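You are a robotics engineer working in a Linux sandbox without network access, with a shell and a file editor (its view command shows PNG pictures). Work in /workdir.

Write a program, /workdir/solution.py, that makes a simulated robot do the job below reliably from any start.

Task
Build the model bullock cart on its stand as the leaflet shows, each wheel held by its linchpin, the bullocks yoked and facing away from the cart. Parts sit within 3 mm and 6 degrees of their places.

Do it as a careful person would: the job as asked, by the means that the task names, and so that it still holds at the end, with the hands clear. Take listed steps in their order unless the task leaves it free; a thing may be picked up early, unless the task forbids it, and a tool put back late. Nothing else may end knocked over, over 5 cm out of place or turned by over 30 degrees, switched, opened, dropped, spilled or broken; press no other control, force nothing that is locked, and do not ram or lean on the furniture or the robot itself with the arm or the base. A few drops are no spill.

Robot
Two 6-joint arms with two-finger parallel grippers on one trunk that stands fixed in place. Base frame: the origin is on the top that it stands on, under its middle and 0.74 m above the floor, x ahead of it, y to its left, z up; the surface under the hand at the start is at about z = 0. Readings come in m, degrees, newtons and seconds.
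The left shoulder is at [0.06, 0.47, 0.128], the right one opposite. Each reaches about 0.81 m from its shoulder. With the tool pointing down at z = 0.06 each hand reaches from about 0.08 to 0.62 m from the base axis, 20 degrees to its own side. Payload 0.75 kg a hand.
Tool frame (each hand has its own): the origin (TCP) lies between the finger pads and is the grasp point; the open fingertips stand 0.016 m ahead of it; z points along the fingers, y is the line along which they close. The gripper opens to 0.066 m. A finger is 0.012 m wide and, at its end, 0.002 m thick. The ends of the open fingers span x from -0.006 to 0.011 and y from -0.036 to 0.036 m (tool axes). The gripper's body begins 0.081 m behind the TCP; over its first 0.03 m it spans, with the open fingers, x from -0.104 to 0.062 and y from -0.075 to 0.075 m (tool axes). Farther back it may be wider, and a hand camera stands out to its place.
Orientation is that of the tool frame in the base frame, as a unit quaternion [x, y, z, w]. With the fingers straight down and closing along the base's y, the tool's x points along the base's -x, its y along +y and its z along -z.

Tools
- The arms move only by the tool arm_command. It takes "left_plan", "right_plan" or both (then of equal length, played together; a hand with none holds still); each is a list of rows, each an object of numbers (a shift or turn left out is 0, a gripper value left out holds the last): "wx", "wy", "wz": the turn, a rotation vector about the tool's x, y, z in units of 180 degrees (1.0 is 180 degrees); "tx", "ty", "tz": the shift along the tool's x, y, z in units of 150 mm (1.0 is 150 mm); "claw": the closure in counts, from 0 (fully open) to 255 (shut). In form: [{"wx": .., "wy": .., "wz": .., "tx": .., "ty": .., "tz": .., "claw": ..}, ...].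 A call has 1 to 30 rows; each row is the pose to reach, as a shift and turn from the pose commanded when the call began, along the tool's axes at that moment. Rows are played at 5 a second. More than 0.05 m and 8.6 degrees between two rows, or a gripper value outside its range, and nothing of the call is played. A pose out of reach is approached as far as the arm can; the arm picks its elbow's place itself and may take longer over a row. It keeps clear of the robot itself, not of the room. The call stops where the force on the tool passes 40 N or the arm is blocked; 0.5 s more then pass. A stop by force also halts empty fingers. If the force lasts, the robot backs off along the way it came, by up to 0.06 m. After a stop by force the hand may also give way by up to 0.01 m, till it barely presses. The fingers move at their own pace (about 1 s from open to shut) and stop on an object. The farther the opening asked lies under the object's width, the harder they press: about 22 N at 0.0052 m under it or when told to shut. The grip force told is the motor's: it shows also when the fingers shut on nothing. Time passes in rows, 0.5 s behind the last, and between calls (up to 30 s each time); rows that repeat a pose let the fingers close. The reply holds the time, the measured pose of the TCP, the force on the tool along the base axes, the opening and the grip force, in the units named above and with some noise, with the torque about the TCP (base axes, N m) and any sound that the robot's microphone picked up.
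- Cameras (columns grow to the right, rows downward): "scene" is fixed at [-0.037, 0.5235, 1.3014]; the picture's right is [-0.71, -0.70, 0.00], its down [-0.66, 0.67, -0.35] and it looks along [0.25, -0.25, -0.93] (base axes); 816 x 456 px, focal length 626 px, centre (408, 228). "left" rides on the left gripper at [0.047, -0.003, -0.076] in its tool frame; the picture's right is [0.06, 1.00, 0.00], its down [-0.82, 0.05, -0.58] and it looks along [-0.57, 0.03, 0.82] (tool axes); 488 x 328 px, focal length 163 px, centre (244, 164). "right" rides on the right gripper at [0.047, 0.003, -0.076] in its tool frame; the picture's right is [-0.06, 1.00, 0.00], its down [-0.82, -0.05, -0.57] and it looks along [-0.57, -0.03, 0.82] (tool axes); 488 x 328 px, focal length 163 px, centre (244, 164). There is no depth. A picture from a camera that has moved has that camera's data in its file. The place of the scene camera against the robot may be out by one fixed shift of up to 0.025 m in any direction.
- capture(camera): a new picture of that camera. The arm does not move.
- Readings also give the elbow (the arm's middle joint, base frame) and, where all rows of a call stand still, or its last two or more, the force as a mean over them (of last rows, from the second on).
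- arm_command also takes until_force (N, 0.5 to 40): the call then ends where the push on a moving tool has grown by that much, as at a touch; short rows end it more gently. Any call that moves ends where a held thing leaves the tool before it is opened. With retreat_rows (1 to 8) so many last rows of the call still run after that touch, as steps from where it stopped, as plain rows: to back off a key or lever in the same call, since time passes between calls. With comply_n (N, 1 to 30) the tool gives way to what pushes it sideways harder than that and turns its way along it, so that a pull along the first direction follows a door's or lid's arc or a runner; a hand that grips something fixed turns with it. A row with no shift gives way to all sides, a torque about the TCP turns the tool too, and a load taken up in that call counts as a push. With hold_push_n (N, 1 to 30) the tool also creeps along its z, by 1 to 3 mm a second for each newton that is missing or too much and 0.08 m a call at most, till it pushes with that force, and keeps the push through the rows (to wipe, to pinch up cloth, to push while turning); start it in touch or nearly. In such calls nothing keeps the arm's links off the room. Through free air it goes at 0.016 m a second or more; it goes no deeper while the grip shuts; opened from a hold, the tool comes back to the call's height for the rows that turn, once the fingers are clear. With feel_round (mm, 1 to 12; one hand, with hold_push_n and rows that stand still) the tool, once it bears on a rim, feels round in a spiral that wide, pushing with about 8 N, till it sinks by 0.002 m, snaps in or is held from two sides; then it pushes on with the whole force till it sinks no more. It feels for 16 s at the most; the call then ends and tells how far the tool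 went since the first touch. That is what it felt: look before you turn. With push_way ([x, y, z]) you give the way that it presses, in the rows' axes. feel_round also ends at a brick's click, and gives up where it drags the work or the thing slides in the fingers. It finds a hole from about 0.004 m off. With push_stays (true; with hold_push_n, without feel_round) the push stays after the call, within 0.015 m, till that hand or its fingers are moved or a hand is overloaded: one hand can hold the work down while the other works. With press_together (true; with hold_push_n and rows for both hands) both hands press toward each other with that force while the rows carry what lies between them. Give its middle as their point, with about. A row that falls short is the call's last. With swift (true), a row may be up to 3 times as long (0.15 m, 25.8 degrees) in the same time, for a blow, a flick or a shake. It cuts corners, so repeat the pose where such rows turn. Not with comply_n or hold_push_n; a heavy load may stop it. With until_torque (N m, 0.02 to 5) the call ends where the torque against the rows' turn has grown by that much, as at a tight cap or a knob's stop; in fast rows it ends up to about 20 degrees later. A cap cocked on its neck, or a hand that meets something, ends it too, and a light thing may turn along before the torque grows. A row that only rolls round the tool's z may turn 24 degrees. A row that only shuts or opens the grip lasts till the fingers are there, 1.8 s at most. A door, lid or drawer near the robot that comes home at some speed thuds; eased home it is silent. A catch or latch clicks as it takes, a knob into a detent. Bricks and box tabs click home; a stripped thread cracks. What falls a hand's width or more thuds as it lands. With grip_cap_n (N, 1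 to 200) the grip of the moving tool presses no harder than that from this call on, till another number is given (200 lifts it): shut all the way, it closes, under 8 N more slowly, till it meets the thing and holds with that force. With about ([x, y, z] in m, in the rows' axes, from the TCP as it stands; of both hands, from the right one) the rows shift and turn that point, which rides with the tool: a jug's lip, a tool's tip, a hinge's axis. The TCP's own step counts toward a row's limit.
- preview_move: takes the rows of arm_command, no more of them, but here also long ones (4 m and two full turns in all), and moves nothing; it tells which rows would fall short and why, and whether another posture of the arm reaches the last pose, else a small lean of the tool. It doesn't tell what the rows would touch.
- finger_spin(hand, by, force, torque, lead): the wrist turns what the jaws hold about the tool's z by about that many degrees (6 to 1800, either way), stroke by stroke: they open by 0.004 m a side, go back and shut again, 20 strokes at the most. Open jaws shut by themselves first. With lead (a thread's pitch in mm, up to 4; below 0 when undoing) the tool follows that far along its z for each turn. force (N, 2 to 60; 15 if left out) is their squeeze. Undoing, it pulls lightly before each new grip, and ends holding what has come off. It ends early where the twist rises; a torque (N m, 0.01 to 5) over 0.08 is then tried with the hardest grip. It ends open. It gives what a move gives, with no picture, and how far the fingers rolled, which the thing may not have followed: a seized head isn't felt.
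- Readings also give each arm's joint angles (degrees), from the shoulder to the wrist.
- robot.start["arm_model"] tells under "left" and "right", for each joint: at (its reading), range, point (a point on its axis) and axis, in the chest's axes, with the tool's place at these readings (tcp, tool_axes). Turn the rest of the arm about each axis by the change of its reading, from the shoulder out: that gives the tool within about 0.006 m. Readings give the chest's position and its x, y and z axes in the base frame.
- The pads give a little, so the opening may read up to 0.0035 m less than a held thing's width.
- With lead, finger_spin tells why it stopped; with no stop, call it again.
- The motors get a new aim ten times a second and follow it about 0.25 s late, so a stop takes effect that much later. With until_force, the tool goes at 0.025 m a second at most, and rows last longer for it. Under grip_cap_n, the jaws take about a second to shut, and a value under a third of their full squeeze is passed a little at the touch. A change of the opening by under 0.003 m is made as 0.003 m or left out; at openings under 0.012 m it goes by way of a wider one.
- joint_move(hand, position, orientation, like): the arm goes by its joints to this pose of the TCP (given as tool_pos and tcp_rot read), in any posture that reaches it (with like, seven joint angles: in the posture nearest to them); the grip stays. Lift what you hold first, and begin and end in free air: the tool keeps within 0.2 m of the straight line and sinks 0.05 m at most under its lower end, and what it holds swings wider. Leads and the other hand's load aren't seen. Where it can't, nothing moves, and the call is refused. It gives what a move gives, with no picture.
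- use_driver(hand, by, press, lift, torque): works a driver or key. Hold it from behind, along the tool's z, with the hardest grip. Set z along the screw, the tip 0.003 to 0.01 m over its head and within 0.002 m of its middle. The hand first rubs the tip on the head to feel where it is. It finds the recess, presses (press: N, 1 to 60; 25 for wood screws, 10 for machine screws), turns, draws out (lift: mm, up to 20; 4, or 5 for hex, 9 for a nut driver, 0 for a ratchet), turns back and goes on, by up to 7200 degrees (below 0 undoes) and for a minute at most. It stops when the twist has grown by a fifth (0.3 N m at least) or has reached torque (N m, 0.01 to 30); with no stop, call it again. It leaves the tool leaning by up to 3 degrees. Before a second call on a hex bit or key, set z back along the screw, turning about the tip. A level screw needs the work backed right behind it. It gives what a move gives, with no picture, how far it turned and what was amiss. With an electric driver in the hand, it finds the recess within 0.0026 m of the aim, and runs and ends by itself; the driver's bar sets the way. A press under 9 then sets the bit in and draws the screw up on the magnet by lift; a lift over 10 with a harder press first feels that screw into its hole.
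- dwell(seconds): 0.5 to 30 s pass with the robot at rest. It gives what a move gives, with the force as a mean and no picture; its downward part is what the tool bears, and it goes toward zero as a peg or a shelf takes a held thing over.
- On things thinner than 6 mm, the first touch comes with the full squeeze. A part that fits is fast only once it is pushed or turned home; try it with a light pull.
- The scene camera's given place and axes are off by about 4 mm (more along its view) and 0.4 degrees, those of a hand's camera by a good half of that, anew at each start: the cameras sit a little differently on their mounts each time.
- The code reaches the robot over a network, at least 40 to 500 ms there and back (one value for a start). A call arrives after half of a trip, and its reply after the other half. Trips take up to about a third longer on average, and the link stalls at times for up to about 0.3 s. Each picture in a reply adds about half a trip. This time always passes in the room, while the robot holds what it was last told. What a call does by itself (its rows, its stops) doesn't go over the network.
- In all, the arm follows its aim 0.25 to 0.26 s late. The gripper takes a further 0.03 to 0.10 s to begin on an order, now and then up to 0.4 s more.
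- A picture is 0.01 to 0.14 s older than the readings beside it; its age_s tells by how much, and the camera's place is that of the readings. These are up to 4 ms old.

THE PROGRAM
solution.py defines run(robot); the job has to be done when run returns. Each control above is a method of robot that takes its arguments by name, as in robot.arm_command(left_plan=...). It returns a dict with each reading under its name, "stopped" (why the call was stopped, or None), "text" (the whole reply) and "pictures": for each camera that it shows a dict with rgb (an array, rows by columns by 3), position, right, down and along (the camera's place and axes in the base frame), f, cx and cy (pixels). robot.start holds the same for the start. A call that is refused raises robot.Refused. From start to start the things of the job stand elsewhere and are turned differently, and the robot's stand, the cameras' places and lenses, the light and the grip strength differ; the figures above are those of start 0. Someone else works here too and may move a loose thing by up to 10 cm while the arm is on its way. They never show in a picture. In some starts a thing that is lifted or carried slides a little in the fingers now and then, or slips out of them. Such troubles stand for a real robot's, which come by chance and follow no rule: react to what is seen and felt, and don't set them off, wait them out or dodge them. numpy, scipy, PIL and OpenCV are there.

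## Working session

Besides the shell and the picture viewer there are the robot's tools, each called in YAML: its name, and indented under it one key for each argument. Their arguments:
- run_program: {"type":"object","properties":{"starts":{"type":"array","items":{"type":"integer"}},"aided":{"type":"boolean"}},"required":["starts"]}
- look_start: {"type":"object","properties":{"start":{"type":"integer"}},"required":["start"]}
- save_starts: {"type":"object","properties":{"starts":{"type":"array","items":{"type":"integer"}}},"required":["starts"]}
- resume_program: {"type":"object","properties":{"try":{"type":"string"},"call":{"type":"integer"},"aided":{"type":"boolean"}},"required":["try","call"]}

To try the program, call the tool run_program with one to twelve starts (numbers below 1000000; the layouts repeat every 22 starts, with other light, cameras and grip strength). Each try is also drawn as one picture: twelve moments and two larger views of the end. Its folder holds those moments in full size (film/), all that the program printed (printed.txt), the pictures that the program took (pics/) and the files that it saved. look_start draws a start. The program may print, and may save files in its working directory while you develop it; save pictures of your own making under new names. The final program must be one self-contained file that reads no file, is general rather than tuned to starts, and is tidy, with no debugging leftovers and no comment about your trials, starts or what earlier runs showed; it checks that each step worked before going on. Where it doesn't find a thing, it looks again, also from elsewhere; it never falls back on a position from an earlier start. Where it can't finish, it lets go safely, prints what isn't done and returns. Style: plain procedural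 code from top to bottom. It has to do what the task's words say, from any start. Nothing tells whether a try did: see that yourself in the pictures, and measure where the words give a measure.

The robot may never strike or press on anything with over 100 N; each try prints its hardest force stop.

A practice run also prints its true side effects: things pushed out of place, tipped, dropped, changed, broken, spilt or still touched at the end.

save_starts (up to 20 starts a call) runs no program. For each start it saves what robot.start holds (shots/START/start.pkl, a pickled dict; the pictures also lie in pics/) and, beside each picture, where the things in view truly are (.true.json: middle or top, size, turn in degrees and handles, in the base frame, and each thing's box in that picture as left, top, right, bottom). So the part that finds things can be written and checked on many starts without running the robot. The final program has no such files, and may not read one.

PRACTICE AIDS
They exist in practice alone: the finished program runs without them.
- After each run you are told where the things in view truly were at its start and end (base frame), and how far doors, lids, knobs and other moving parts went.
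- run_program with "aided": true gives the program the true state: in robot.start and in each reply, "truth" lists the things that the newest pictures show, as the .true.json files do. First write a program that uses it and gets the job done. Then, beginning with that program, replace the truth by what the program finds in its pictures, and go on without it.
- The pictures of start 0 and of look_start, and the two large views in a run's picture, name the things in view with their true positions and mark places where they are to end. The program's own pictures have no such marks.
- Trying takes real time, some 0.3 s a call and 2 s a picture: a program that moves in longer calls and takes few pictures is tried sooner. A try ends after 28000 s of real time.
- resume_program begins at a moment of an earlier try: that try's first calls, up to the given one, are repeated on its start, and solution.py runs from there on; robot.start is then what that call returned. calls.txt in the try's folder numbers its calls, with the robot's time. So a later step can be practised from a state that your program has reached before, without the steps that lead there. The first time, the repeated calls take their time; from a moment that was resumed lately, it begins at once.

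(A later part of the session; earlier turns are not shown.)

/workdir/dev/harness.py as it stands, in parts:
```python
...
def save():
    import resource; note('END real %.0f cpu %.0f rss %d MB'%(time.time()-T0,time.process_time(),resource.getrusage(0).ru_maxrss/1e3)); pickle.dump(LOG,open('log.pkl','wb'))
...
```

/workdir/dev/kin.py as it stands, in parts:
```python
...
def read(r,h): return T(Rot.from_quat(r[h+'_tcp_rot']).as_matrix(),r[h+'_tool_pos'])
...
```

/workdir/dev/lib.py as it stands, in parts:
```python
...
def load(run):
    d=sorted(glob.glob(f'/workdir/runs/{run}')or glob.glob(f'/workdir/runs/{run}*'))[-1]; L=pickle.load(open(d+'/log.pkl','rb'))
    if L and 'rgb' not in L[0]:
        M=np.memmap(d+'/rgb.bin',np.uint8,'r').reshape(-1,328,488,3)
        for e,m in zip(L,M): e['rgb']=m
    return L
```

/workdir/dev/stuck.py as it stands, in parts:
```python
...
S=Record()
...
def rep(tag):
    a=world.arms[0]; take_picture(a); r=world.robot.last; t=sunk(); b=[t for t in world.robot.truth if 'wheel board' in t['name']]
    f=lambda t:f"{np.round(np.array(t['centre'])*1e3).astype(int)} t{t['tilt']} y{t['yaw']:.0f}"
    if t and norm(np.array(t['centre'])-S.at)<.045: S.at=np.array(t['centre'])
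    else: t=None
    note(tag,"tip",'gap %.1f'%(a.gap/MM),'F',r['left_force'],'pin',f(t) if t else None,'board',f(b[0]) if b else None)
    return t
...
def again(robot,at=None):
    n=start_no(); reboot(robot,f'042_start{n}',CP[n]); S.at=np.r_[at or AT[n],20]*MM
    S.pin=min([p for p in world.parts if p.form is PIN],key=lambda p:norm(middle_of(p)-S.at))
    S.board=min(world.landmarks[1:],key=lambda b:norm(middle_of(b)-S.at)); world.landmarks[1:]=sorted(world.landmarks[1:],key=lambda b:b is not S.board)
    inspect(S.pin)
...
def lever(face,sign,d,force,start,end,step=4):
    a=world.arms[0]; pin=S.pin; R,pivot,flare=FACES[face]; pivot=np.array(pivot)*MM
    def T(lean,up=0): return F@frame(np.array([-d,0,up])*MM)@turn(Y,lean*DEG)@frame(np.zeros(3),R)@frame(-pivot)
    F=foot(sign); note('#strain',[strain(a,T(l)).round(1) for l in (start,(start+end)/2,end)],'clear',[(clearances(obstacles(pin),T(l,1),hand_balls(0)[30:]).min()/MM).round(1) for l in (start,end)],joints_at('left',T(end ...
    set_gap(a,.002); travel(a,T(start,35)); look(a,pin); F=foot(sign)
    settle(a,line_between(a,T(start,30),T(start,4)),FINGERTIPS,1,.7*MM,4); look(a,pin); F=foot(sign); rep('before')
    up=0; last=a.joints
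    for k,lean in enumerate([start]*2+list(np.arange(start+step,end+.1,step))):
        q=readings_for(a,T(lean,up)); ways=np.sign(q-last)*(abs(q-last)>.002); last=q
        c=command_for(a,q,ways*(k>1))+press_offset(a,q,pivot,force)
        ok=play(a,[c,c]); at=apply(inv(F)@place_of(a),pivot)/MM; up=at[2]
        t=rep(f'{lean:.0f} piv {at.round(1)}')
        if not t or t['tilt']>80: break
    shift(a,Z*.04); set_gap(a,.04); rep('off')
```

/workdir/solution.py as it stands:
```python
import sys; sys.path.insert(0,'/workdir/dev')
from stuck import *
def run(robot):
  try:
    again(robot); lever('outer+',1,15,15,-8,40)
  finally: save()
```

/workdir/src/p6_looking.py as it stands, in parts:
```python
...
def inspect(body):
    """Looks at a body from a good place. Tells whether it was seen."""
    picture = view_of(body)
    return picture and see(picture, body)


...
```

```bash
cd /workdir && cat dev/harness.py; cat w/s.sh w/mk.sh w/n.sh
```

```text
"""development only: logging, truth"""
from lib import *
import lib,os
LOG=[]; T0=time.time(); NPIC=[0]; TRUTH={}
np.set_printoptions(precision=2,suppress=True,linewidth=200)
OUT=open('notes.txt','w') if os.getcwd().startswith('/workdir/runs') else sys.stdout
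def note(*a):
    OUT.write(f'[{Rob.calls}] '+' '.join(f'{x:.2f}' if isinstance(x,float) else str(x) for x in a)+'\n'); OUT.flush()
def say(*a): note(*a); print(f'[{Rob.calls}]',*[f'{x:.2f}' if isinstance(x,float) else x for x in a])
class Rob:
    calls=0
    def __init__(s,robot): s.r=robot; s.start=robot.start; s.Refused=robot.Refused; s.keep(robot.start)
    def keep(s,r):
        if r.get('truth'):
            s.truth=r['truth']
            for t in r['truth']: TRUTH.setdefault(t['name'],[]).append(t)
    def __getattr__(s,n):
        if n.startswith('__'): raise AttributeError(n)
        def f(**kw):
            r=getattr(s.r,n)(**kw); Rob.calls+=1; s.keep(r)
            if n!='capture': s.last=r
            if r.get('stopped') or 'out of reach' in r.get('text',''): note('!!',n,r.get('stopped'),' '.join(l for l in r['text'].split('\n') if not l.startswith(('left_','right_','chest')))[:400])
            return r
        return f
def state():
    return dict(span=world.span,uneven=None,doubt=world.doubt.copy(),bodies={b.name:dict(pose=b.pose.copy(),parent=b.parent and b.parent.name,known=b.known,**({k:np.copy(getattr(b,k)) for k in('joints','offsets','lag','command','gap')} if b.side else {}),
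        held=b.held.name if b.side and b.held else None,extra={k:v for k,v in vars(b).items() if k in('done','tries','misses','goal')}) for b in world.bodies})
def restore(S):
    world.doubt=S['doubt'].copy(); world.span=S.get('span',(-1,1)); world.uneven=S.get('uneven') or cKDTree([(9,9)]); N={b.name:b for b in world.bodies}
    for n,d in S['bodies'].items():
        b=N[{'left board':'first board','right board':'second board'}.get(n,n)]; b.pose=d['pose'].copy(); b.parent=N.get(d['parent']); b.known=d['known']; vars(b).update(d.get('extra',{}))
        if b.side:
            for k in('joints','offsets','lag','command'): setattr(b,k,d[k].copy())
            b.gap=float(d['gap']); b.form=hand_shape(b.gap); b.held=N.get(d['held'])
def checkpoint(tag=''):
    pickle.dump(dict(state(),uneven=getattr(world,'uneven',None)),open(f'cp{Rob.calls}.pkl','wb')); note('CHECKPOINT',Rob.calls,tag,'real %.0f'%(time.time()-T0))
_take=lib.take_picture
def take_picture(arm):
    p=_take(arm); p.n=len(LOG)
    with open('rgb.bin','ab') as f: f.write(p.rgb.astype(np.uint8).tobytes())
    LOG.append(dict(call=Rob.calls,side=arm.side,f=p.f,centre=p.centre,state=state(),fits=[],truth=getattr(world.robot,'truth',None)))
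    return p
def log_try(b,g,ev): pass
lib.log_try=log_try
def log_fit(p,body,fit,good,extra=0):
    if fit: fit.extra=extra
    if not hasattr(p,'n'): return
    if fit:
        LOG[p.n]['fits'].append(Record(name=body.name,uv=fit.edges.uv.astype(np.float32),good=fit.edges.good,ok=good,text=f'{body.name} n{fit.count} s{fit.support:.2f} m{fit.merit:.2f} e{fit.evidence:.1f} x{getattr(fit,"surprise",0):.0f}'+(' WIDE' if np.any(getattr(fit,'extra',0)) else ''),pose=fit.pose))
        if (body not in world.landmarks and not getattr(body,'done',0) and not body.side) or (not good and fit.count>60) or (good and np.any(fit.extra)): note(f' pic{p.n}',p.arm.side[0],LOG[p.n]['fits'][-1].text,'' if good else 'REJECT')
    elif body not in world.landmarks and not getattr(body,'done',0) and not body.side: note(f' pic{p.n}',p.arm.side[0],body.name,'not in view')
def save():
    import resource; note('END real %.0f cpu %.0f rss %d MB'%(time.time()-T0,time.process_time(),resource.getrusage(0).ru_maxrss/1e3)); pickle.dump(LOG,open('log.pkl','wb'))
lib.note=note; lib.log_fit=log_fit; lib.take_picture=take_picture
def Rz(d): return turn(Z,d*DEG)
def truth_pose(t):
    n=t['name']; c=np.array(t['centre']); y=t.get('yaw',0); up=t.get('tilt',0)<45; f=t.get('foot_top_z',[0])[0]
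    at=lambda R,mid:frame(c-R[:3,:3]@np.array(mid)*MM)@R
    if n=='cart stand': return frame(c*[1,1,0])@Rz(y-90)
    if 'board' in n: return frame(c*[1,1,0])@Rz(y+90)
    if n=='cart leaflet': return frame((c[0]-.0965,c[1],0))@Rz(y+90)
    if n=='cart wheel': return at(Rz(y)@turn(X,np.pi/2) if not up else Rz(y),(0,0,0))
    if n=='brass linchpin': return at(Rz(y) if up else Rz(y)@turn(X,np.pi/2),(0,0,18.5))
    if 'doll' in n: return at(Rz(y),(0,0,20.7))
    if 'bullock' in n: return at(Rz(y-90),(10,0,42.7))
    if n=='cart bed': return at(Rz(y-90),(-9.5,0,13))
    if 'rail' in n: return at(Rz(y+90),(0,0,21.5))
    if 'yoke' in n: return at(Rz(y+90),(0,0,5))
lib.say=say; lib.checkpoint=checkpoint
NAMES={'cart stand':['stand'],'cart wheel board':['first board'],'cart body board':['second board'],'cart leaflet':['leaflet'],'cart wheel':['left wheel','right wheel'],'brass linchpin':['left linchpin','right linchpin'],'white toy bullock':['white bullock'],'black toy bullock':['black bullock'],'cart bed':['bed'],'cart side rail':['left rail','right rail'],'green peg doll':['doll'],'cart yoke':['yoke']}
def init_truth():
    B={b.name:b for b in world.things}
    for n,T in TRUTH.items():
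        for t in sorted(T,key=lambda t:t['centre'][1]):
            free=[B[k] for k in NAMES.get(n,[]) if not B[k].known]
            if free and not any(B[k].known and norm(middle_of(B[k])-t['centre'])<.015 for k in NAMES[n]):
                b=free[0]; put(b,truth_pose(t),spread((2,2,.3),(.05,.05,1)) if b in world.landmarks else spread(1.5,1.5))
def calib():
    init_truth()
    for a,pts in zip(world.arms,([(.33,.2,.02),(.35,.42,.02),(.22,.55,.02),(.2,.36,.02),(.35,.1,.02)],[(.35,-.04,.02),(.35,.12,.02),(.3,-.1,.02)])):
        see(take_picture(a),a,0); park(a.other)
        for p in pts:
            V,c=views_of(a,np.array(p),(.22,.3),10,45); travel(a,V[min(5,len(V)-1)]); look(a); init_truth()
        set_gap(a,.02); see(take_picture(a),a,0); set_gap(a,.066)
        note(a.side,a.offsets/DEG,to_twist(inv(MOUNTS[a.side])@a.camera.pose)*U6)
    say('unknown',[b.name for b in world.things if not b.known])
def start_no(): return int(os.getcwd().split('start')[-1])
def survey_truth():
    init_truth()
    for a in world.arms: see(take_picture(a),a,0)
    for a,pts in zip(world.arms,([(.38,.2),(.4,.42),(.22,.55),(.22,.35),(.22,.12)],[(.4,-.02),(.36,-.17),(.22,-.08),(.3,.12)])):
        park(a.other)
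        for p in pts:
            V,c=views_of(a,np.r_[p,.02],(.26,.31),0,35); travel_to_any(a,V[:5]); look(a); init_truth()
        set_gap(a,.02); see(take_picture(a),a,0); set_gap(a,.066)
    say('unknown',[b.name for b in world.things if not b.known])
def resume(robot,run,call):
    """continue lib.run from a checkpoint of an earlier try"""
    def set_up_(r):
        keep=lib.renew_command; lib.renew_command=lambda a:None
        _set_up(Record(start=pickle.load(open('/workdir/shots/0/start.pkl','rb')))); lib.renew_command=keep; world.robot=r
    def survey_():
        restore(pickle.load(open(f'/workdir/runs/{run}/cp{call}.pkl','rb'))); Rob.calls=call
    lib.set_up=set_up_; lib.survey=survey_; lib.run(Rob(robot))
_set_up=lib.set_up

def true_tilt(b):
    T=[t for t in getattr(world.robot,'truth',[]) if b.name in NAMES.get(t['name'],[])]
    if not T: return 'TRUE ?'
    t=min(T,key=lambda t:norm(t['centre']-middle_of(b))); return f"TRUE {t.get('tilt')} {t['centre']}"
lib.true_tilt=true_tilt
def reboot(robot,run,call):
    """state of a checkpoint, without running the job"""
    keep=lib.renew_command; lib.renew_command=lambda a:None
    _set_up(Record(start=pickle.load(open('/workdir/shots/0/start.pkl','rb')))); lib.renew_command=keep; world.robot=Rob(robot); list_things()
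    restore(pickle.load(open(f'/workdir/runs/{run}/cp{call}.pkl','rb'))); Rob.calls=call
    return {b.name:b for b in world.bodies}
def quick(robot,sides=('left',)):
    """calibrate from the truth with a few pictures"""
    set_up(Rob(robot)); list_things(); init_truth(); world.floor=.09
    for a,pts in zip(world.arms,([(.38,.2),(.38,.42),(.25,.55),(.25,.35)],[(.4,-.02),(.36,-.17),(.22,-.08),(.3,.12)])):
        if a.side not in sides: continue
        for gap in (.02,.066): set_gap(a,gap); see(take_picture(a),a,0)
        park(a.other)
        for p in pts:
            V,c=views_of(a,np.r_[p,.02],(.24,.29),0,35); travel_to_any(a,V[:5]); placed_picture(a,None if 0 else a.camera); init_truth()
    world.floor=0
    return {b.name:b for b in world.bodies}
def tr(*names):
    return ' | '.join(f"{t['name'][-8:]} {np.round(np.array(t['centre'])*1e3)} t{t.get('tilt')} y{t.get('yaw')}" for t in world.robot.truth if any(n in t['name'] for n in names))
def drop_test(robot,names,seed=0):
    """let go of some parts in mid-air, once each, to practise finding them again"""
    ch=np.random.default_rng(seed); todo={n:ch.choice(['show','aim']) for n in names}; _show,_aim=lib.show,lib.aim
    def drop(arm,part,phase):
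        if todo.get(part.name)==phase:
            del todo[part.name]; say('TEST DROP',part.name,phase,middle_of(part)/MM); set_gap(arm,.066); lose(arm); shift(arm,Z*.03); raise Loss('dropped')
    def show(arm,part): _show(arm,part); drop(arm,part,'show')
    def aim(arm,part,w): drop(arm,part,'aim'); return _aim(arm,part,w)
    lib.show=show; lib.aim=aim
for r in "$@"; do echo "== $r"; grep -E " tip |!!|SETB|\] at |^\[[0-9]+\] #" runs/$r/notes.txt | sed -e 's/  */ /g' -e 's/F \[[^]]*, \([^],]*\)\]/Fz \1/' -e 's/!! arm_command stopped/!!/' | cut -c1-${W:-125}; done
# mk.sh            -> dev wrapper; mk.sh run call -> resume wrapper
if [ -n "$1" ]; then X="resume(robot,'$1',$2)"; else X="lib.run(Rob(robot))"; fi
cat > /workdir/solution.py <<F
import sys; sys.path.insert(0,'/workdir/dev')
from harness import *
def run(robot):
  try: $X
  finally: save()
F
# n.sh run from to [grep -v pattern]
D=/workdir/runs/$1; [ -d $D ] || D=$(ls -d /workdir/runs/$1* | tail -1)
awk -F'[][]' -v a=$2 -v b=$3 '/^\[/{c=$2} c>=a&&c<=b' $D/notes.txt | grep -v -E "${4:-ZZZ}" | sed 's/np.float64//g; s/  */ /g; s/ (([0-9.]*), ([0-9.]*))//' | cut -c1-${5:-170}
```

```bash
cd /workdir && python3 - <<'E'
s=open('dev/stuck.py').read()
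s=s.replace("        if not t or t['tilt']>80: break\n","        if t and t['tilt']>80: break\n")
open('dev/stuck.py','w').write(s)
E
cat > solution.py <<'E'
import sys; sys.path.insert(0,'/workdir/dev')
from stuck import *
def run(robot):
  try:
    again(robot); lever('outer+',1,15,20,-8,52); inspect(S.pin); rep('end')
  finally: save()
E
W=150 sh w/s.sh 043_start8
```

```text
== 043_start8
[133] #strain [np.float64(0.0), np.float64(0.0), np.float64(0.0)] clear [np.float64(1.3), np.float64(1.7)] [ 7.01 22.4 20.19 4.49 87.22 95.14]
[139] before tip gap 2.7 Fz 5.4 pin [311 524 20] t1 y-15 board [339 447 7] t0 y-89
[141] -8 piv [-15.7 -0.7 -0.3] tip gap 2.7 Fz 7.2 pin [311 524 20] t1 y-15 board [339 447 7] t0 y-89
[143] -8 piv [-15.6 -0.8 -0.4] tip gap 2.9 Fz 8.9 pin [311 524 20] t1 y-15 board [339 447 7] t0 y-89
[145] -4 piv [-15.6 -0.8 -0.7] tip gap 2.7 Fz 6.5 pin [311 524 20] t0 y-15 board [339 447 7] t0 y-89
[147] 0 piv [-15.6 -0.7 -1.1] tip gap 2.9 Fz 9.0 pin [311 523 19] t7 y-29 board [339 447 7] t0 y-89
[149] 4 piv [-15.8 0.7 -0.9] tip gap 2.1 Fz 13.1 pin [311 524 20] t6 y-28 board [339 447 7] t0 y-89
[151] 8 piv [-16.6 0.6 -1.1] tip gap 1.7 Fz 12.6 pin [312 524 20] t8 y-28 board [339 447 7] t0 y-89
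[153] 12 piv [-16.7 0.9 -1. ] tip gap 1.7 Fz 13.4 pin [312 524 20] t13 y-28 board [339 447 7] t0 y-89
[155] 16 piv [-17.3 1.5 -0.8] tip gap 1.7 Fz 10.8 pin None board [339 447 7] t0 y-89
[158] off tip gap 39.7 Fz -0.5 pin [313 525 20] t19 y-29 board [339 447 7] t0 y-89
```

resume_program:
  try: "042_start8"
  call: 131
  aided: true

```text
start 8: the program ran to its end; ended at 332 s after 51 calls; force stops 0; side effects: none; picture: runs/044_start8/film.png
truly, at the start (base frame, m): cart stand middle [0.313, 0.203, 0.04], turned -95.0 degrees; cart wheel middle [0.397, 0.523, 0.044], turned 1.0 degrees; brass linchpin middle [0.31, 0.524, 0.02], turned -15.0 degrees; cart side rail middle [0.4, -0.089, 0.026], turned -84.0 degrees; cart wheel middle [0.399, 0.448, 0.044], turned 1.0 degrees; brass linchpin middle [0.258, 0.465, 0.023], turned -89.0 degrees; cart side rail middle [0.406, -0.144, 0.026], turned -84.0 degrees; white toy bullock middle [0.39, 0.368, 0.047], turned -89.0 degrees; black toy bullock middle [0.393, -0.03, 0.047], turned -84.0 degrees; cart bed middle [0.322, 0.028, 0.035], turned -84.0 degrees; cart yoke middle [0.252, -0.11, 0.027], turned -84.0 degrees; green peg doll middle [0.382, 0.611, 0.021], turned -102.0 degrees; cart body board middle [0.326, -0.052, 0.011], turned -84.0 degrees; green cloth middle [0.388, -0.278, 0.024], its own corners [[0.388, -0.267, 0.001], [0.304, -0.326, 0.002], [0.439, -0.246, 0.033], [0.515, -0.295, 0.001]], 17% lying open; cart leaflet middle [0.603, 0.141, 0.133], turned -90.0 degrees; cart wheel board middle [0.339, 0.447, 0.007], turned -89.0 degrees
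truly, at the end (base frame, m): cart stand middle [0.313, 0.203, 0.04], turned -95.0 degrees; cart wheel middle [0.373, 0.153, 0.057], turned -5.0 degrees; brass linchpin middle [0.31, 0.528, 0.019], turned -16.0 degrees; cart side rail middle [0.4, -0.089, 0.026], turned -84.0 degrees; cart wheel middle [0.382, 0.241, 0.057], turned 174.0 degrees; brass linchpin middle [0.266, 0.47, 0.023], turned -91.0 degrees; cart side rail middle [0.406, -0.144, 0.026], turned -84.0 degrees; white toy bullock middle [0.393, 0.368, 0.047], turned -91.0 degrees; black toy bullock middle [0.393, -0.03, 0.047], turned -84.0 degrees; cart bed middle [0.322, 0.028, 0.035], turned -84.0 degrees; cart yoke middle [0.252, -0.11, 0.027], turned -84.0 degrees; green peg doll middle [0.382, 0.611, 0.021], turned -102.0 degrees; cart wheel board middle [0.346, 0.448, 0.007], turned -91.0 degrees; yellow plug middle [0.259, -0.434, 0.02], turned -90.0 degrees; yellow plug middle [0.259, -0.392, 0.02], turned -90.0 degrees; green plug middle [0.259, -0.476, 0.02], turned -90.0 degrees
```

```bash
cd /workdir && W=150 sh w/s.sh 044_start8; cat w/v.py | head -40
```

```text
== 044_start8
[133] #strain [np.float64(0.0), np.float64(0.0), np.float64(0.1)] clear [np.float64(1.3), np.float64(-14.2)] [ 6.51 30.85 12.95 5.17 98.01 94.74]
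[142] before tip gap 2.7 Fz 5.3 pin [311 524 20] t1 y-15 board [339 447 7] t0 y-89
[144] -8 piv [-17.6 0.8 -0.2] tip gap 2.7 Fz 10.0 pin [311 524 20] t1 y-15 board [339 447 7] t0 y-89
[146] -8 piv [-17.6 0.8 -0.3] tip gap 2.7 Fz 11.5 pin [311 524 20] t0 y-15 board [339 447 7] t0 y-89
[148] -4 piv [-17.6 1. -0.6] tip gap 2.9 Fz 13.1 pin [311 524 20] t0 y-15 board [339 447 7] t0 y-89
[150] 0 piv [-17.3 0.6 -0.9] tip gap 3.0 Fz 14.2 pin [311 524 20] t2 y-15 board [339 447 7] t0 y-89
[152] 4 piv [-16.6 0.9 -0.9] tip gap 2.1 Fz 11.8 pin [312 524 20] t6 y-15 board [339 447 7] t0 y-89
[154] 8 piv [-16.9 0.7 -1. ] tip gap 2.1 Fz 11.0 pin [312 524 20] t9 y-15 board [339 447 7] t0 y-89
[156] 12 piv [-16.8 0.7 -0.8] tip gap 1.9 Fz 12.6 pin [313 524 20] t14 y-15 board [339 447 7] t0 y-89
[158] 16 piv [-17. 1. -0.7] tip gap 1.9 Fz 12.6 pin None board [339 447 7] t0 y-89
[160] 20 piv [-16.9 1.7 -0.7] tip gap 1.7 Fz 9.6 pin None board [339 447 7] t0 y-89
[162] 24 piv [-17.4 2.3 -0.7] tip gap 1.9 Fz 10.4 pin None board [339 447 7] t0 y-89
[164] 28 piv [-18.1 2.4 -0.8] tip gap 1.3 Fz 11.6 pin None board [339 447 7] t0 y-89
[166] 32 piv [-18.9 2.6 -0.8] tip gap 1.1 Fz 12.1 pin None board [339 446 7] t0 y-89
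[168] 36 piv [-18.7 2.4 -0.8] tip gap 1.1 Fz 12.4 pin None board [339 446 7] t0 y-89
[170] 40 piv [-19. 2.2 -1.2] tip gap 0.9 Fz 10.5 pin None board [340 446 7] t0 y-89
[172] 44 piv [-19.5 1.5 -0.8] tip gap 0.9 Fz 12.7 pin None board [341 446 7] t0 y-90
[174] 48 piv [-20.9 1.2 1.3] tip gap 1.1 Fz 4.4 pin None board [342 446 7] t0 y-90
[176] 52 piv [-21.2 2. 4. ] tip gap 0.9 Fz 1.5 pin None board [345 447 7] t0 y-91
[179] off tip gap 40.5 Fz -5.4 pin [310 527 19] t58 y-15 board [346 448 7] t0 y-91
[182] end tip gap 40.5 Fz 4.9 pin [310 528 19] t58 y-16 board [346 448 7] t0 y-91
# v.py run idx,idx,a-b [size] [cols] [name to zoom on|-] 
import sys; sys.path.insert(0,'/workdir/dev')
from lib import *
L=load(sys.argv[1])
I=[]
for s in sys.argv[2].split(','):
    I+=list(range(int(s.split('-')[0]),int(s.split('-')[1])+1)) if '-' in s else [int(s)]
size=float(sys.argv[3]) if len(sys.argv)>3 else 1; cols=int(sys.argv[4]) if len(sys.argv)>4 else 3; name=sys.argv[5] if len(sys.argv)>5 else '-'; bare=len(sys.argv)>6
ims=[]
for i in I:
    if i>=len(L): continue
    e=L[i]; p=Record(rgb=e['rgb']); F=e['fits']
    if name=='-': ims.append(draw(p,[] if bare else F,size,text=f"{i} {e['side'][0]} "+' '.join(f.name[:6]+('' if f.ok else '!') for f in F)))
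    else:
        C=[f for f in F if name in f.name]
        if C: ims.append(zoom(p,[] if bare else F,int(size),f"{i} {e['side'][0]} "+C[-1].text,pad=22,centre=C[-1:]))
tile(ims,cols)
```

```bash
cd /workdir && cat > w/last.py <<'E'
# last.py run idx,idx,... [scale] : raw pictures (negative idx from the end)
import sys; sys.path.insert(0,'/workdir/dev')
from lib import *
from PIL import Image
L=load(sys.argv[1]); s=float(sys.argv[3]) if len(sys.argv)>3 else 2
ims=[]
for i in sys.argv[2].split(','):
    im=L[int(i)]['rgb']
    if len(sys.argv)>4:
        x0,y0,x1,y1=map(int,sys.argv[4].split(',')); im=im[y0:y1,x0:x1]
    ims.append(cv2.resize(np.ascontiguousarray(im),None,fx=s,fy=s,interpolation=cv2.INTER_CUBIC))
Image.fromarray(np.hstack(ims)).save('/workdir/w/a.png'); print(len(L))
E
python3 w/last.py 044_start8 -1,-3 2 100,40,390,290
```

```text
24
```

View /workdir/w/a.png

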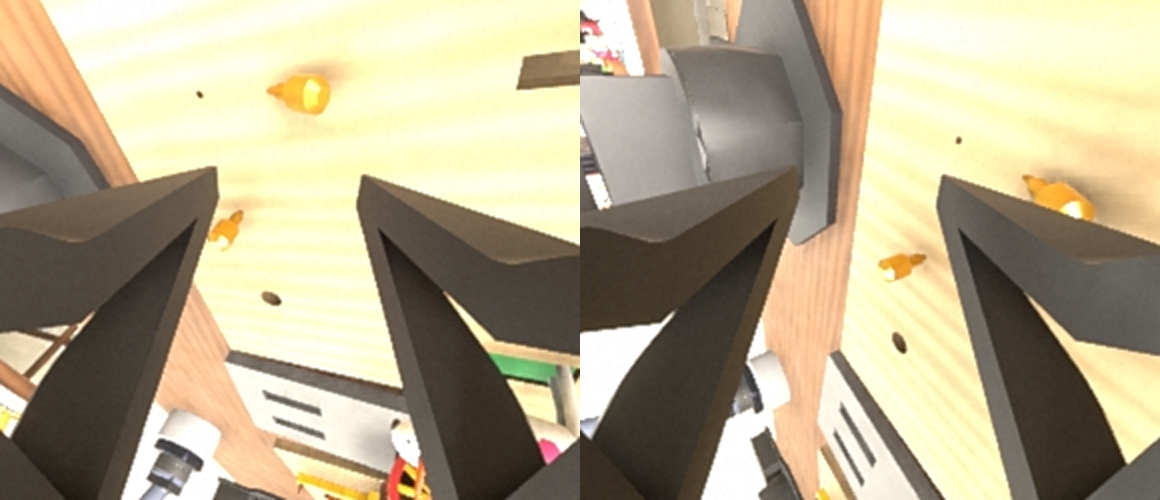

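```bash
cd /workdir && cat src/p6x_search.py src/p9_job.py
```

```text
# ---------------------------------------------------------------- finding things

WORK_AREA = np.array([(0.08, -0.34), (0.56, 0.72)])
SPOTS = np.array([(x, y, 0.02) for k, y in enumerate(np.linspace(-0.22, 0.62, 7)) for x in (0.21, 0.38)[::(-1) ** k]])
# The boards raise or sink what lies on them by about this much from a middle height.
SUPPORT = 10 * MM


def resting_poses(form, twins, rests):
    """The distinct ways in which a shape may lie on a level top, with its middle over the origin."""
    poses = []
    for rest, spin in itertools.product(rests, ROUND):
        axes = spin @ from_twist(np.r_[0, 0, 0, rest] * DEG)
        if all(abs((axes @ twins - other)[:, :3, :3]).max((1, 2)).min() > 0.01 for other in poses):
            lowest = apply(axes, form.corners)[:, 2].min()
            poses.append(frame(-apply(axes, form.middle) * (1, 1, 0) - lowest * Z) @ axes)
    return poses


def rays_through(picture, uv):
    return np.c_[(uv - picture.centre) / picture.f, np.ones(len(uv))]


def places_by_colour(picture, body, height, size):
    """Places at a height that the picture shows near the body's chief colour, where nothing known has it."""
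    camera = place_of(picture.arm.camera)
    mask = likeness(picture, body.form.solids[0].paint, 0.7) > 0.5
    rays = rays_through(picture, np.c_[columns, rows])
    ways = rays @ camera[:3, :3].T
    reach = (camera[2, 3] / np.maximum(-ways[:, 2], 0.01))[:, None]
    spots = (camera[:3, 3] + ways * reach)[:, :2]
    free = np.flatnonzero(((spots > WORK_AREA[0] - 0.05) & (spots < WORK_AREA[1] + 0.05)).all(1))
    for other in world.arms + world.things:
        if other.known and (other.form is body.form or other not in world.landmarks):
            free = free[~hidden(other.form, inv(camera) @ place_of(other), (rays * reach)[free], 2.5 / picture.f)]
    mask = np.zeros(mask.shape, np.uint8)
    mask[rows[free], columns[free]] = 1
    step = int(np.clip(size / 9, 1, 6))
    rows, columns = np.nonzero(cv2.dilate(mask, np.ones((int(0.7 * size) | 1,) * 2))[::step, ::step])
    ways = unit(rays_through(picture, step * np.c_[columns, rows])) @ camera[:3, :3].T
    places = camera[:3, 3] + ways * ((camera[2, 3] - height) / np.maximum(-ways[:, 2], 0.01))[:, None]
    near = norm(places - camera[:3, 3], axis=1) < 0.3 + 4 * body.form.radius
    return places[near & ((places[:, :2] > WORK_AREA[0]) & (places[:, :2] < WORK_AREA[1])).all(1)]


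def tossed_poses(part):
    """Some of the ways in which a part that fell may lie, leaning on other things or on top of them."""
    chance, poses = world.chance, []
    for rest in chance.choice(part.rests, 150):
        middle = apply(rest, part.form.middle)
        lean = from_twist(np.r_[0, 0, 0, chance.normal(size=3) * chance.uniform(5, 35) * DEG])
        poses.append(frame(middle + chance.choice([0.01, 0.03, 0.07]) * Z) @ lean @ frame(-middle) @ rest)
    return poses


def sightings(picture, body, rests):
    """A few poses, well apart, at which a picture may show a thing that rests in one of some ways."""
    camera, form, found = place_of(picture.arm.camera), body.form, []
    view, floor = inv(camera), SUPPORT * (body in world.parts)
    heights = np.round([apply(rest, form.middle)[2] for rest in rests], 3)
    for height in set(heights):
        size = picture.f * form.radius / max(camera[2, 3] - max(height - 0.04, 0), 0.05)
        blur = int(np.clip(size / 12 + 0.5, 1, 5))
        places = places_by_colour(picture, body, floor + height, size) - height * Z
        cells = np.unique(np.round(unit(places - camera[:3, 3])[:, :2] / 0.35), axis=0, return_inverse=True)[1].ravel()
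        for cell, rest in itertools.product(set(cells), np.array(rests)[heights == height]):
            here = places[cells == cell]
            edges = outline(picture, form, view @ frame(here.mean(0)) @ rest, [own_hand(picture.arm)])
            if len(edges.uv) > 15:
                moves = np.tile(frame(), (len(here), 1, 1))
                moves[:, :3, 3] = (here - here.mean(0)) @ camera[:3, :3]
                scores = (merits(picture, thinned(edges, 100), moves, blur) - CHANCE_MERIT) * edges.weight.sum() ** 0.25
                found += [(scores[k], frame(here[k]) @ rest) for k in np.argsort(-scores)[:3]]
    poses, corners, apart = [], form.corners[::len(form.corners) // 8], 0.45 * form.radius
    for _, pose in sorted(found, key=lambda pair: -pair[0]):
        if all(norm(apply(pose, corners) - apply(other, corners), axis=1).max() > apart for other in poses):
            poses.append(pose)
        if len(poses) == 5:
            break
    return poses


def recall(postures):
    """Puts the arms, in thought, as they were when a picture was taken."""
    for arm, (joints, form) in zip(world.arms, postures):
        set_joints(arm, joints)
        arm.form = form


def put_at_rest(body, pose, lean, mm, degrees):
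    tilt, sunk = (lean, 6 + 0.6 * lean) if body in world.parts else (0.05, 0.3)
    put(body, pose, spread((mm, mm, sunk), (tilt, tilt, degrees)))


@lru_cache(300)
def guesses(picture, body, lean):
    """The best sightings of a thing in a picture, each with its fit; lean is how many degrees off level it may lie."""
    recall(picture.postures)
    found = []
    for pose in sightings(picture, body, body.rests if lean < 10 else tossed_poses(body)):
        put_at_rest(body, pose, lean, 3 + 0.04 * body.form.radius / MM, max(lean, 6))
        fit = fit_body(picture, body) if share_in_view(picture, body) > 0.55 else None
        if fit and fit.evidence > -0.4:
            found.append(Record(picture=picture, pose=pose, fit=fit, promise=fit.evidence * fit.merit + 1))
    return sorted(found, key=lambda guess: -guess.promise)[:3]


def try_out(body, guess, pictures, lean):
    """Takes a guess for true and follows it through the other pictures. Gives the evidence of each."""
    recall(guess.picture.postures)
    put_at_rest(body, guess.pose, lean, 40, 20)
    take_fit(guess.picture, body, guess.fit)
    loose, evidence, shown = body in world.parts, [guess.fit.evidence], []
    for picture in pictures:
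        recall(picture.postures)
        share, distance = share_in_view(picture, body), norm(middle_of(body) - place_of(picture.arm.camera)[:3, 3])
        if picture is not guess.picture and share > (0.6 if loose else 0.3) and distance < 0.3 + 3 * body.form.radius:
            shown.append((distance / share, picture))
    for _, picture in sorted(shown, key=itemgetter(0))[:4 if loose else 11]:
        recall(picture.postures)
        fit = fit_body(picture, body)
        if fit:
            evidence.append(fit.evidence)
            if is_sound(fit) and (loose or fit.merit > 0.6):
                take_fit(picture, body, fit)
    log_try(body, guess, evidence)
    return np.array(evidence)


def beliefs():
    return world.doubt.copy(), [dict(vars(body)) for body in world.bodies]


def believe(doubt, bodies):
    world.doubt = doubt.copy()
    for body, values in zip(world.bodies, bodies):
        vars(body).update(values)


def is_double(body):
    """Whether a thing has been put where another one of its kind is."""
    for other in world.things:
        if other.form is body.form and other.known and other is not body:
            apart = cKDTree(body.cover[:, :3]).query(apply(relative(body, other)[0], other.cover[:, :3]))[0]
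            return (apart < 2.5 * MM + 0.03 * body.form.radius).mean() > 0.3
    return False


def identify(body, pictures, lean):
    """Puts a thing where some pictures bear out that it is. Failing that, gives the places worth a closer look."""
    now, before, trials = postures(), beliefs(), []
    found = [guess for picture in pictures for guess in guesses(picture, body, lean)]
    for guess in sorted(found, key=lambda guess: -guess.promise)[:8 if body in world.parts else 4]:
        believe(*before)
        evidence = try_out(body, guess, pictures, lean) - 9 * is_double(body)
        guess.promise = 0.85 * min(guess.promise, evidence.sum() + 1)
        trials.append(Record(evidence=evidence, place=middle_of(body), beliefs=beliefs()))
    trials.sort(key=lambda trial: -trial.evidence.sum())
    best = np.sort(trials[0].evidence)[::-1] if trials else []
    sure = len(best) > 1 and best[0] > 1 and best[1] > 0.5 and best.mean() > 0.4
    believe(*(trials[0].beliefs if sure else before))
    body.known, body.disputed = sure, sure and best[-1] < -1.5
    note("identify", body.name, body.known, best, trials[0].place / MM if trials else "")
    recall(now)
    return [trial.place for trial in trials if trial.evidence.sum() > 0]


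def pictures_of(point, arms, distance):
    """A picture of a point from above, with the first of some arms that gets there."""
    for arm in arms:
        with suppress(Setback):
            tools = views_of(arm, point, (distance, distance + 0.04), 0, 40)[0][:25]
            if len(tools):
                park(arm.other)
            if travel_to_any(arm, world.chance.permutation(tools)[:3]):
                return [take_picture(arm)]
    return []


def keep_above_the_unknown():
    heights = [apply(rest, body.form.corners)[:, 2].max() for body in world.landmarks + world.parts
               for rest in body.rests if not body.known]
    world.floor = max(heights, default=0) + SUPPORT


def find(body, pictures):
    """Looks from ever more places, adding to the pictures, until a thing is found."""
    body.known, looked, last = False, [-9 * Z], np.clip(middle_of(body), (*WORK_AREA[0], 0), (*WORK_AREA[1], 0.05))
    keep_above_the_unknown()
    for attempt in range(60):
        hunches = identify(body, pictures, (2, 6, 12)[attempt % 3] if attempt > 3 and body in world.parts else 2)
        if body.known:
            break
        hunches = [hunch for hunch in hunches if (norm(looked - hunch, axis=1) < 0.02).sum() < 3]
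        if hunches and attempt % 4 < 3:
            point, distance = hunches[0], world.floor + 0.1
        else:
            spots = np.vstack([last, SPOTS])
            visits = (norm(spots[:, None] - looked, axis=2) < 1e-6).sum(1)
            point, distance = spots[np.argmin(0.3 * visits + norm(spots - last, axis=1))], 0.2
        looked.append(point)
        pictures += pictures_of(point, free_arms(point), distance)
    world.floor, body.misses = 0, 0
    if not body.known:
        raise Defeat("the %s is nowhere to be seen" % body.name)


def forget():
    """Drops what earlier pictures told, except how the finished parts sit."""
    world.doubt *= np.kron(np.eye(len(world.doubt) // 6), np.ones((6, 6)))
    for arm in world.arms:
        arm.offsets, arm.camera.pose = np.zeros(6), MOUNTS[arm.side]
        world.doubt[arm.offset_slot, arm.offset_slot] = READING_DOUBT
        world.doubt[arm.camera.slot, arm.camera.slot] = MOUNT_DOUBT
    for body in world.things:
        body.known = body in world.parts and body.done


def tour():
    """Pictures of the whole table from both hands, whose cameras first measure their own fingers."""
    keep_above_the_unknown()
    pictures = []
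    for arm in world.arms:
        for gap in (20 * MM, FULL_GAP):
            set_gap(arm, gap)
            picture = take_picture(arm)
            see(picture, arm, 0)
        pictures.append(picture)
    left, right = world.arms
    for arm, spots in ((right, SPOTS[SPOTS[:, 1] < 0.25][::-1]), (left, SPOTS[SPOTS[:, 1] > 0.05])):
        for spot in spots:
            pictures += pictures_of(spot, [arm], 0.23)
    return pictures


def survey():
    """Finds the stand, the boards and the loose parts. If the pictures disagree, a thing has moved: it starts anew."""
    for _ in range(3):
        forget()
        pictures = tour()
        for mark in world.landmarks:
            find(mark, pictures)
        if not any(mark.disputed for mark in world.landmarks):
            break
        say("survey disputed")
    # The leaflet leans away behind all three, and other things lie to either side of them.
    corners = np.vstack([apply(place_of(mark), mark.form.corners) for mark in world.landmarks])
    world.span = corners[:, 1].min() - 0.02, corners[:, 1].max() + 0.06
    put(world.leaflet, frame((corners[:, 0].max() + 0.01, middle_of(world.stand)[1], 0)), spread(1, 1))
    for part in sorted(world.parts, key=lambda part: -part.form.radius):
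        if not part.done:
            find(part, pictures)
    # Where the parts lie now, the boards have slots and rests.
    taken = [apply(place_of(part), part.cover[:, :3])[:, :2] for part in world.parts]
    world.uneven = cKDTree(np.vstack(taken + [world.uneven.data]))


# ---------------------------------------------------------------- the job


def advance(part):
    """Does the next thing that a part needs."""
    for arm in world.arms:
        if arm.held and arm.held is not part:
            set_down(arm)
    for mark in world.landmarks:
        if mark.misses > 1 and (mark is world.stand or part.parent not in world.arms):
            confirm(mark)
    if part.base is world.bed and world.bed.misses > 1:
        check(world.bed)
    elif part.parent in world.arms:
        goal, grip = plan_held(part.parent, part)
        if grip:
            hand_over(part.parent, part, grip)
        else:
            seat(part.parent, part, goal)
    else:
        confirm(part)
        if is_seated(part):
            rest_on_base(part)
            check(part)
        if not part.done:
            pick(part)


def build():
    """Works through the parts in their order. At every third setback a part is laid down and the cart looked over."""
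    for _ in range(250):
        part = next((part for part in world.parts if not part.done), None)
        if not part:
            return
        try:
            advance(part)
        except (Setback, Loss) as setback:
            say(setback)
            part.tries += 1
            if part.tries > 15:
                raise Defeat(setback) from None
            if part.tries % 3 == 0:
                with suppress(Setback, Loss):
                    if part.parent in world.arms:
                        set_down(part.parent)
                    if part.tries % 6 == 0 and not any(arm.held for arm in world.arms):
                        survey()
                    review()
        checkpoint(part.name + " done" * part.done)
    raise Defeat("the work makes no headway")


def review():
    """Looks once more at all that has been built."""
    for part in filter(attrgetter("done"), world.parts):
        disturb(part, 0.5)
        with suppress(Setback):
            check(part)
    note("review", [part.name for part in world.parts if not part.done])


def run(robot):
    set_up(robot)
    list_things()
    try:
        survey()
        checkpoint("survey")
        for _ in range(3):
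            build()
            review()
            if all(part.done for part in world.parts):
                break
    except Trouble as trouble:
        print("Stopped:", trouble)
    for arm in world.arms * 3:
        with suppress(Trouble):
            if arm.held:
                set_down(arm)
            park(arm)
    left = [part.name for part in world.parts if part.askew or not part.done]
    print("Not in place: " + ", ".join(left) if left else "The cart is built.")
```

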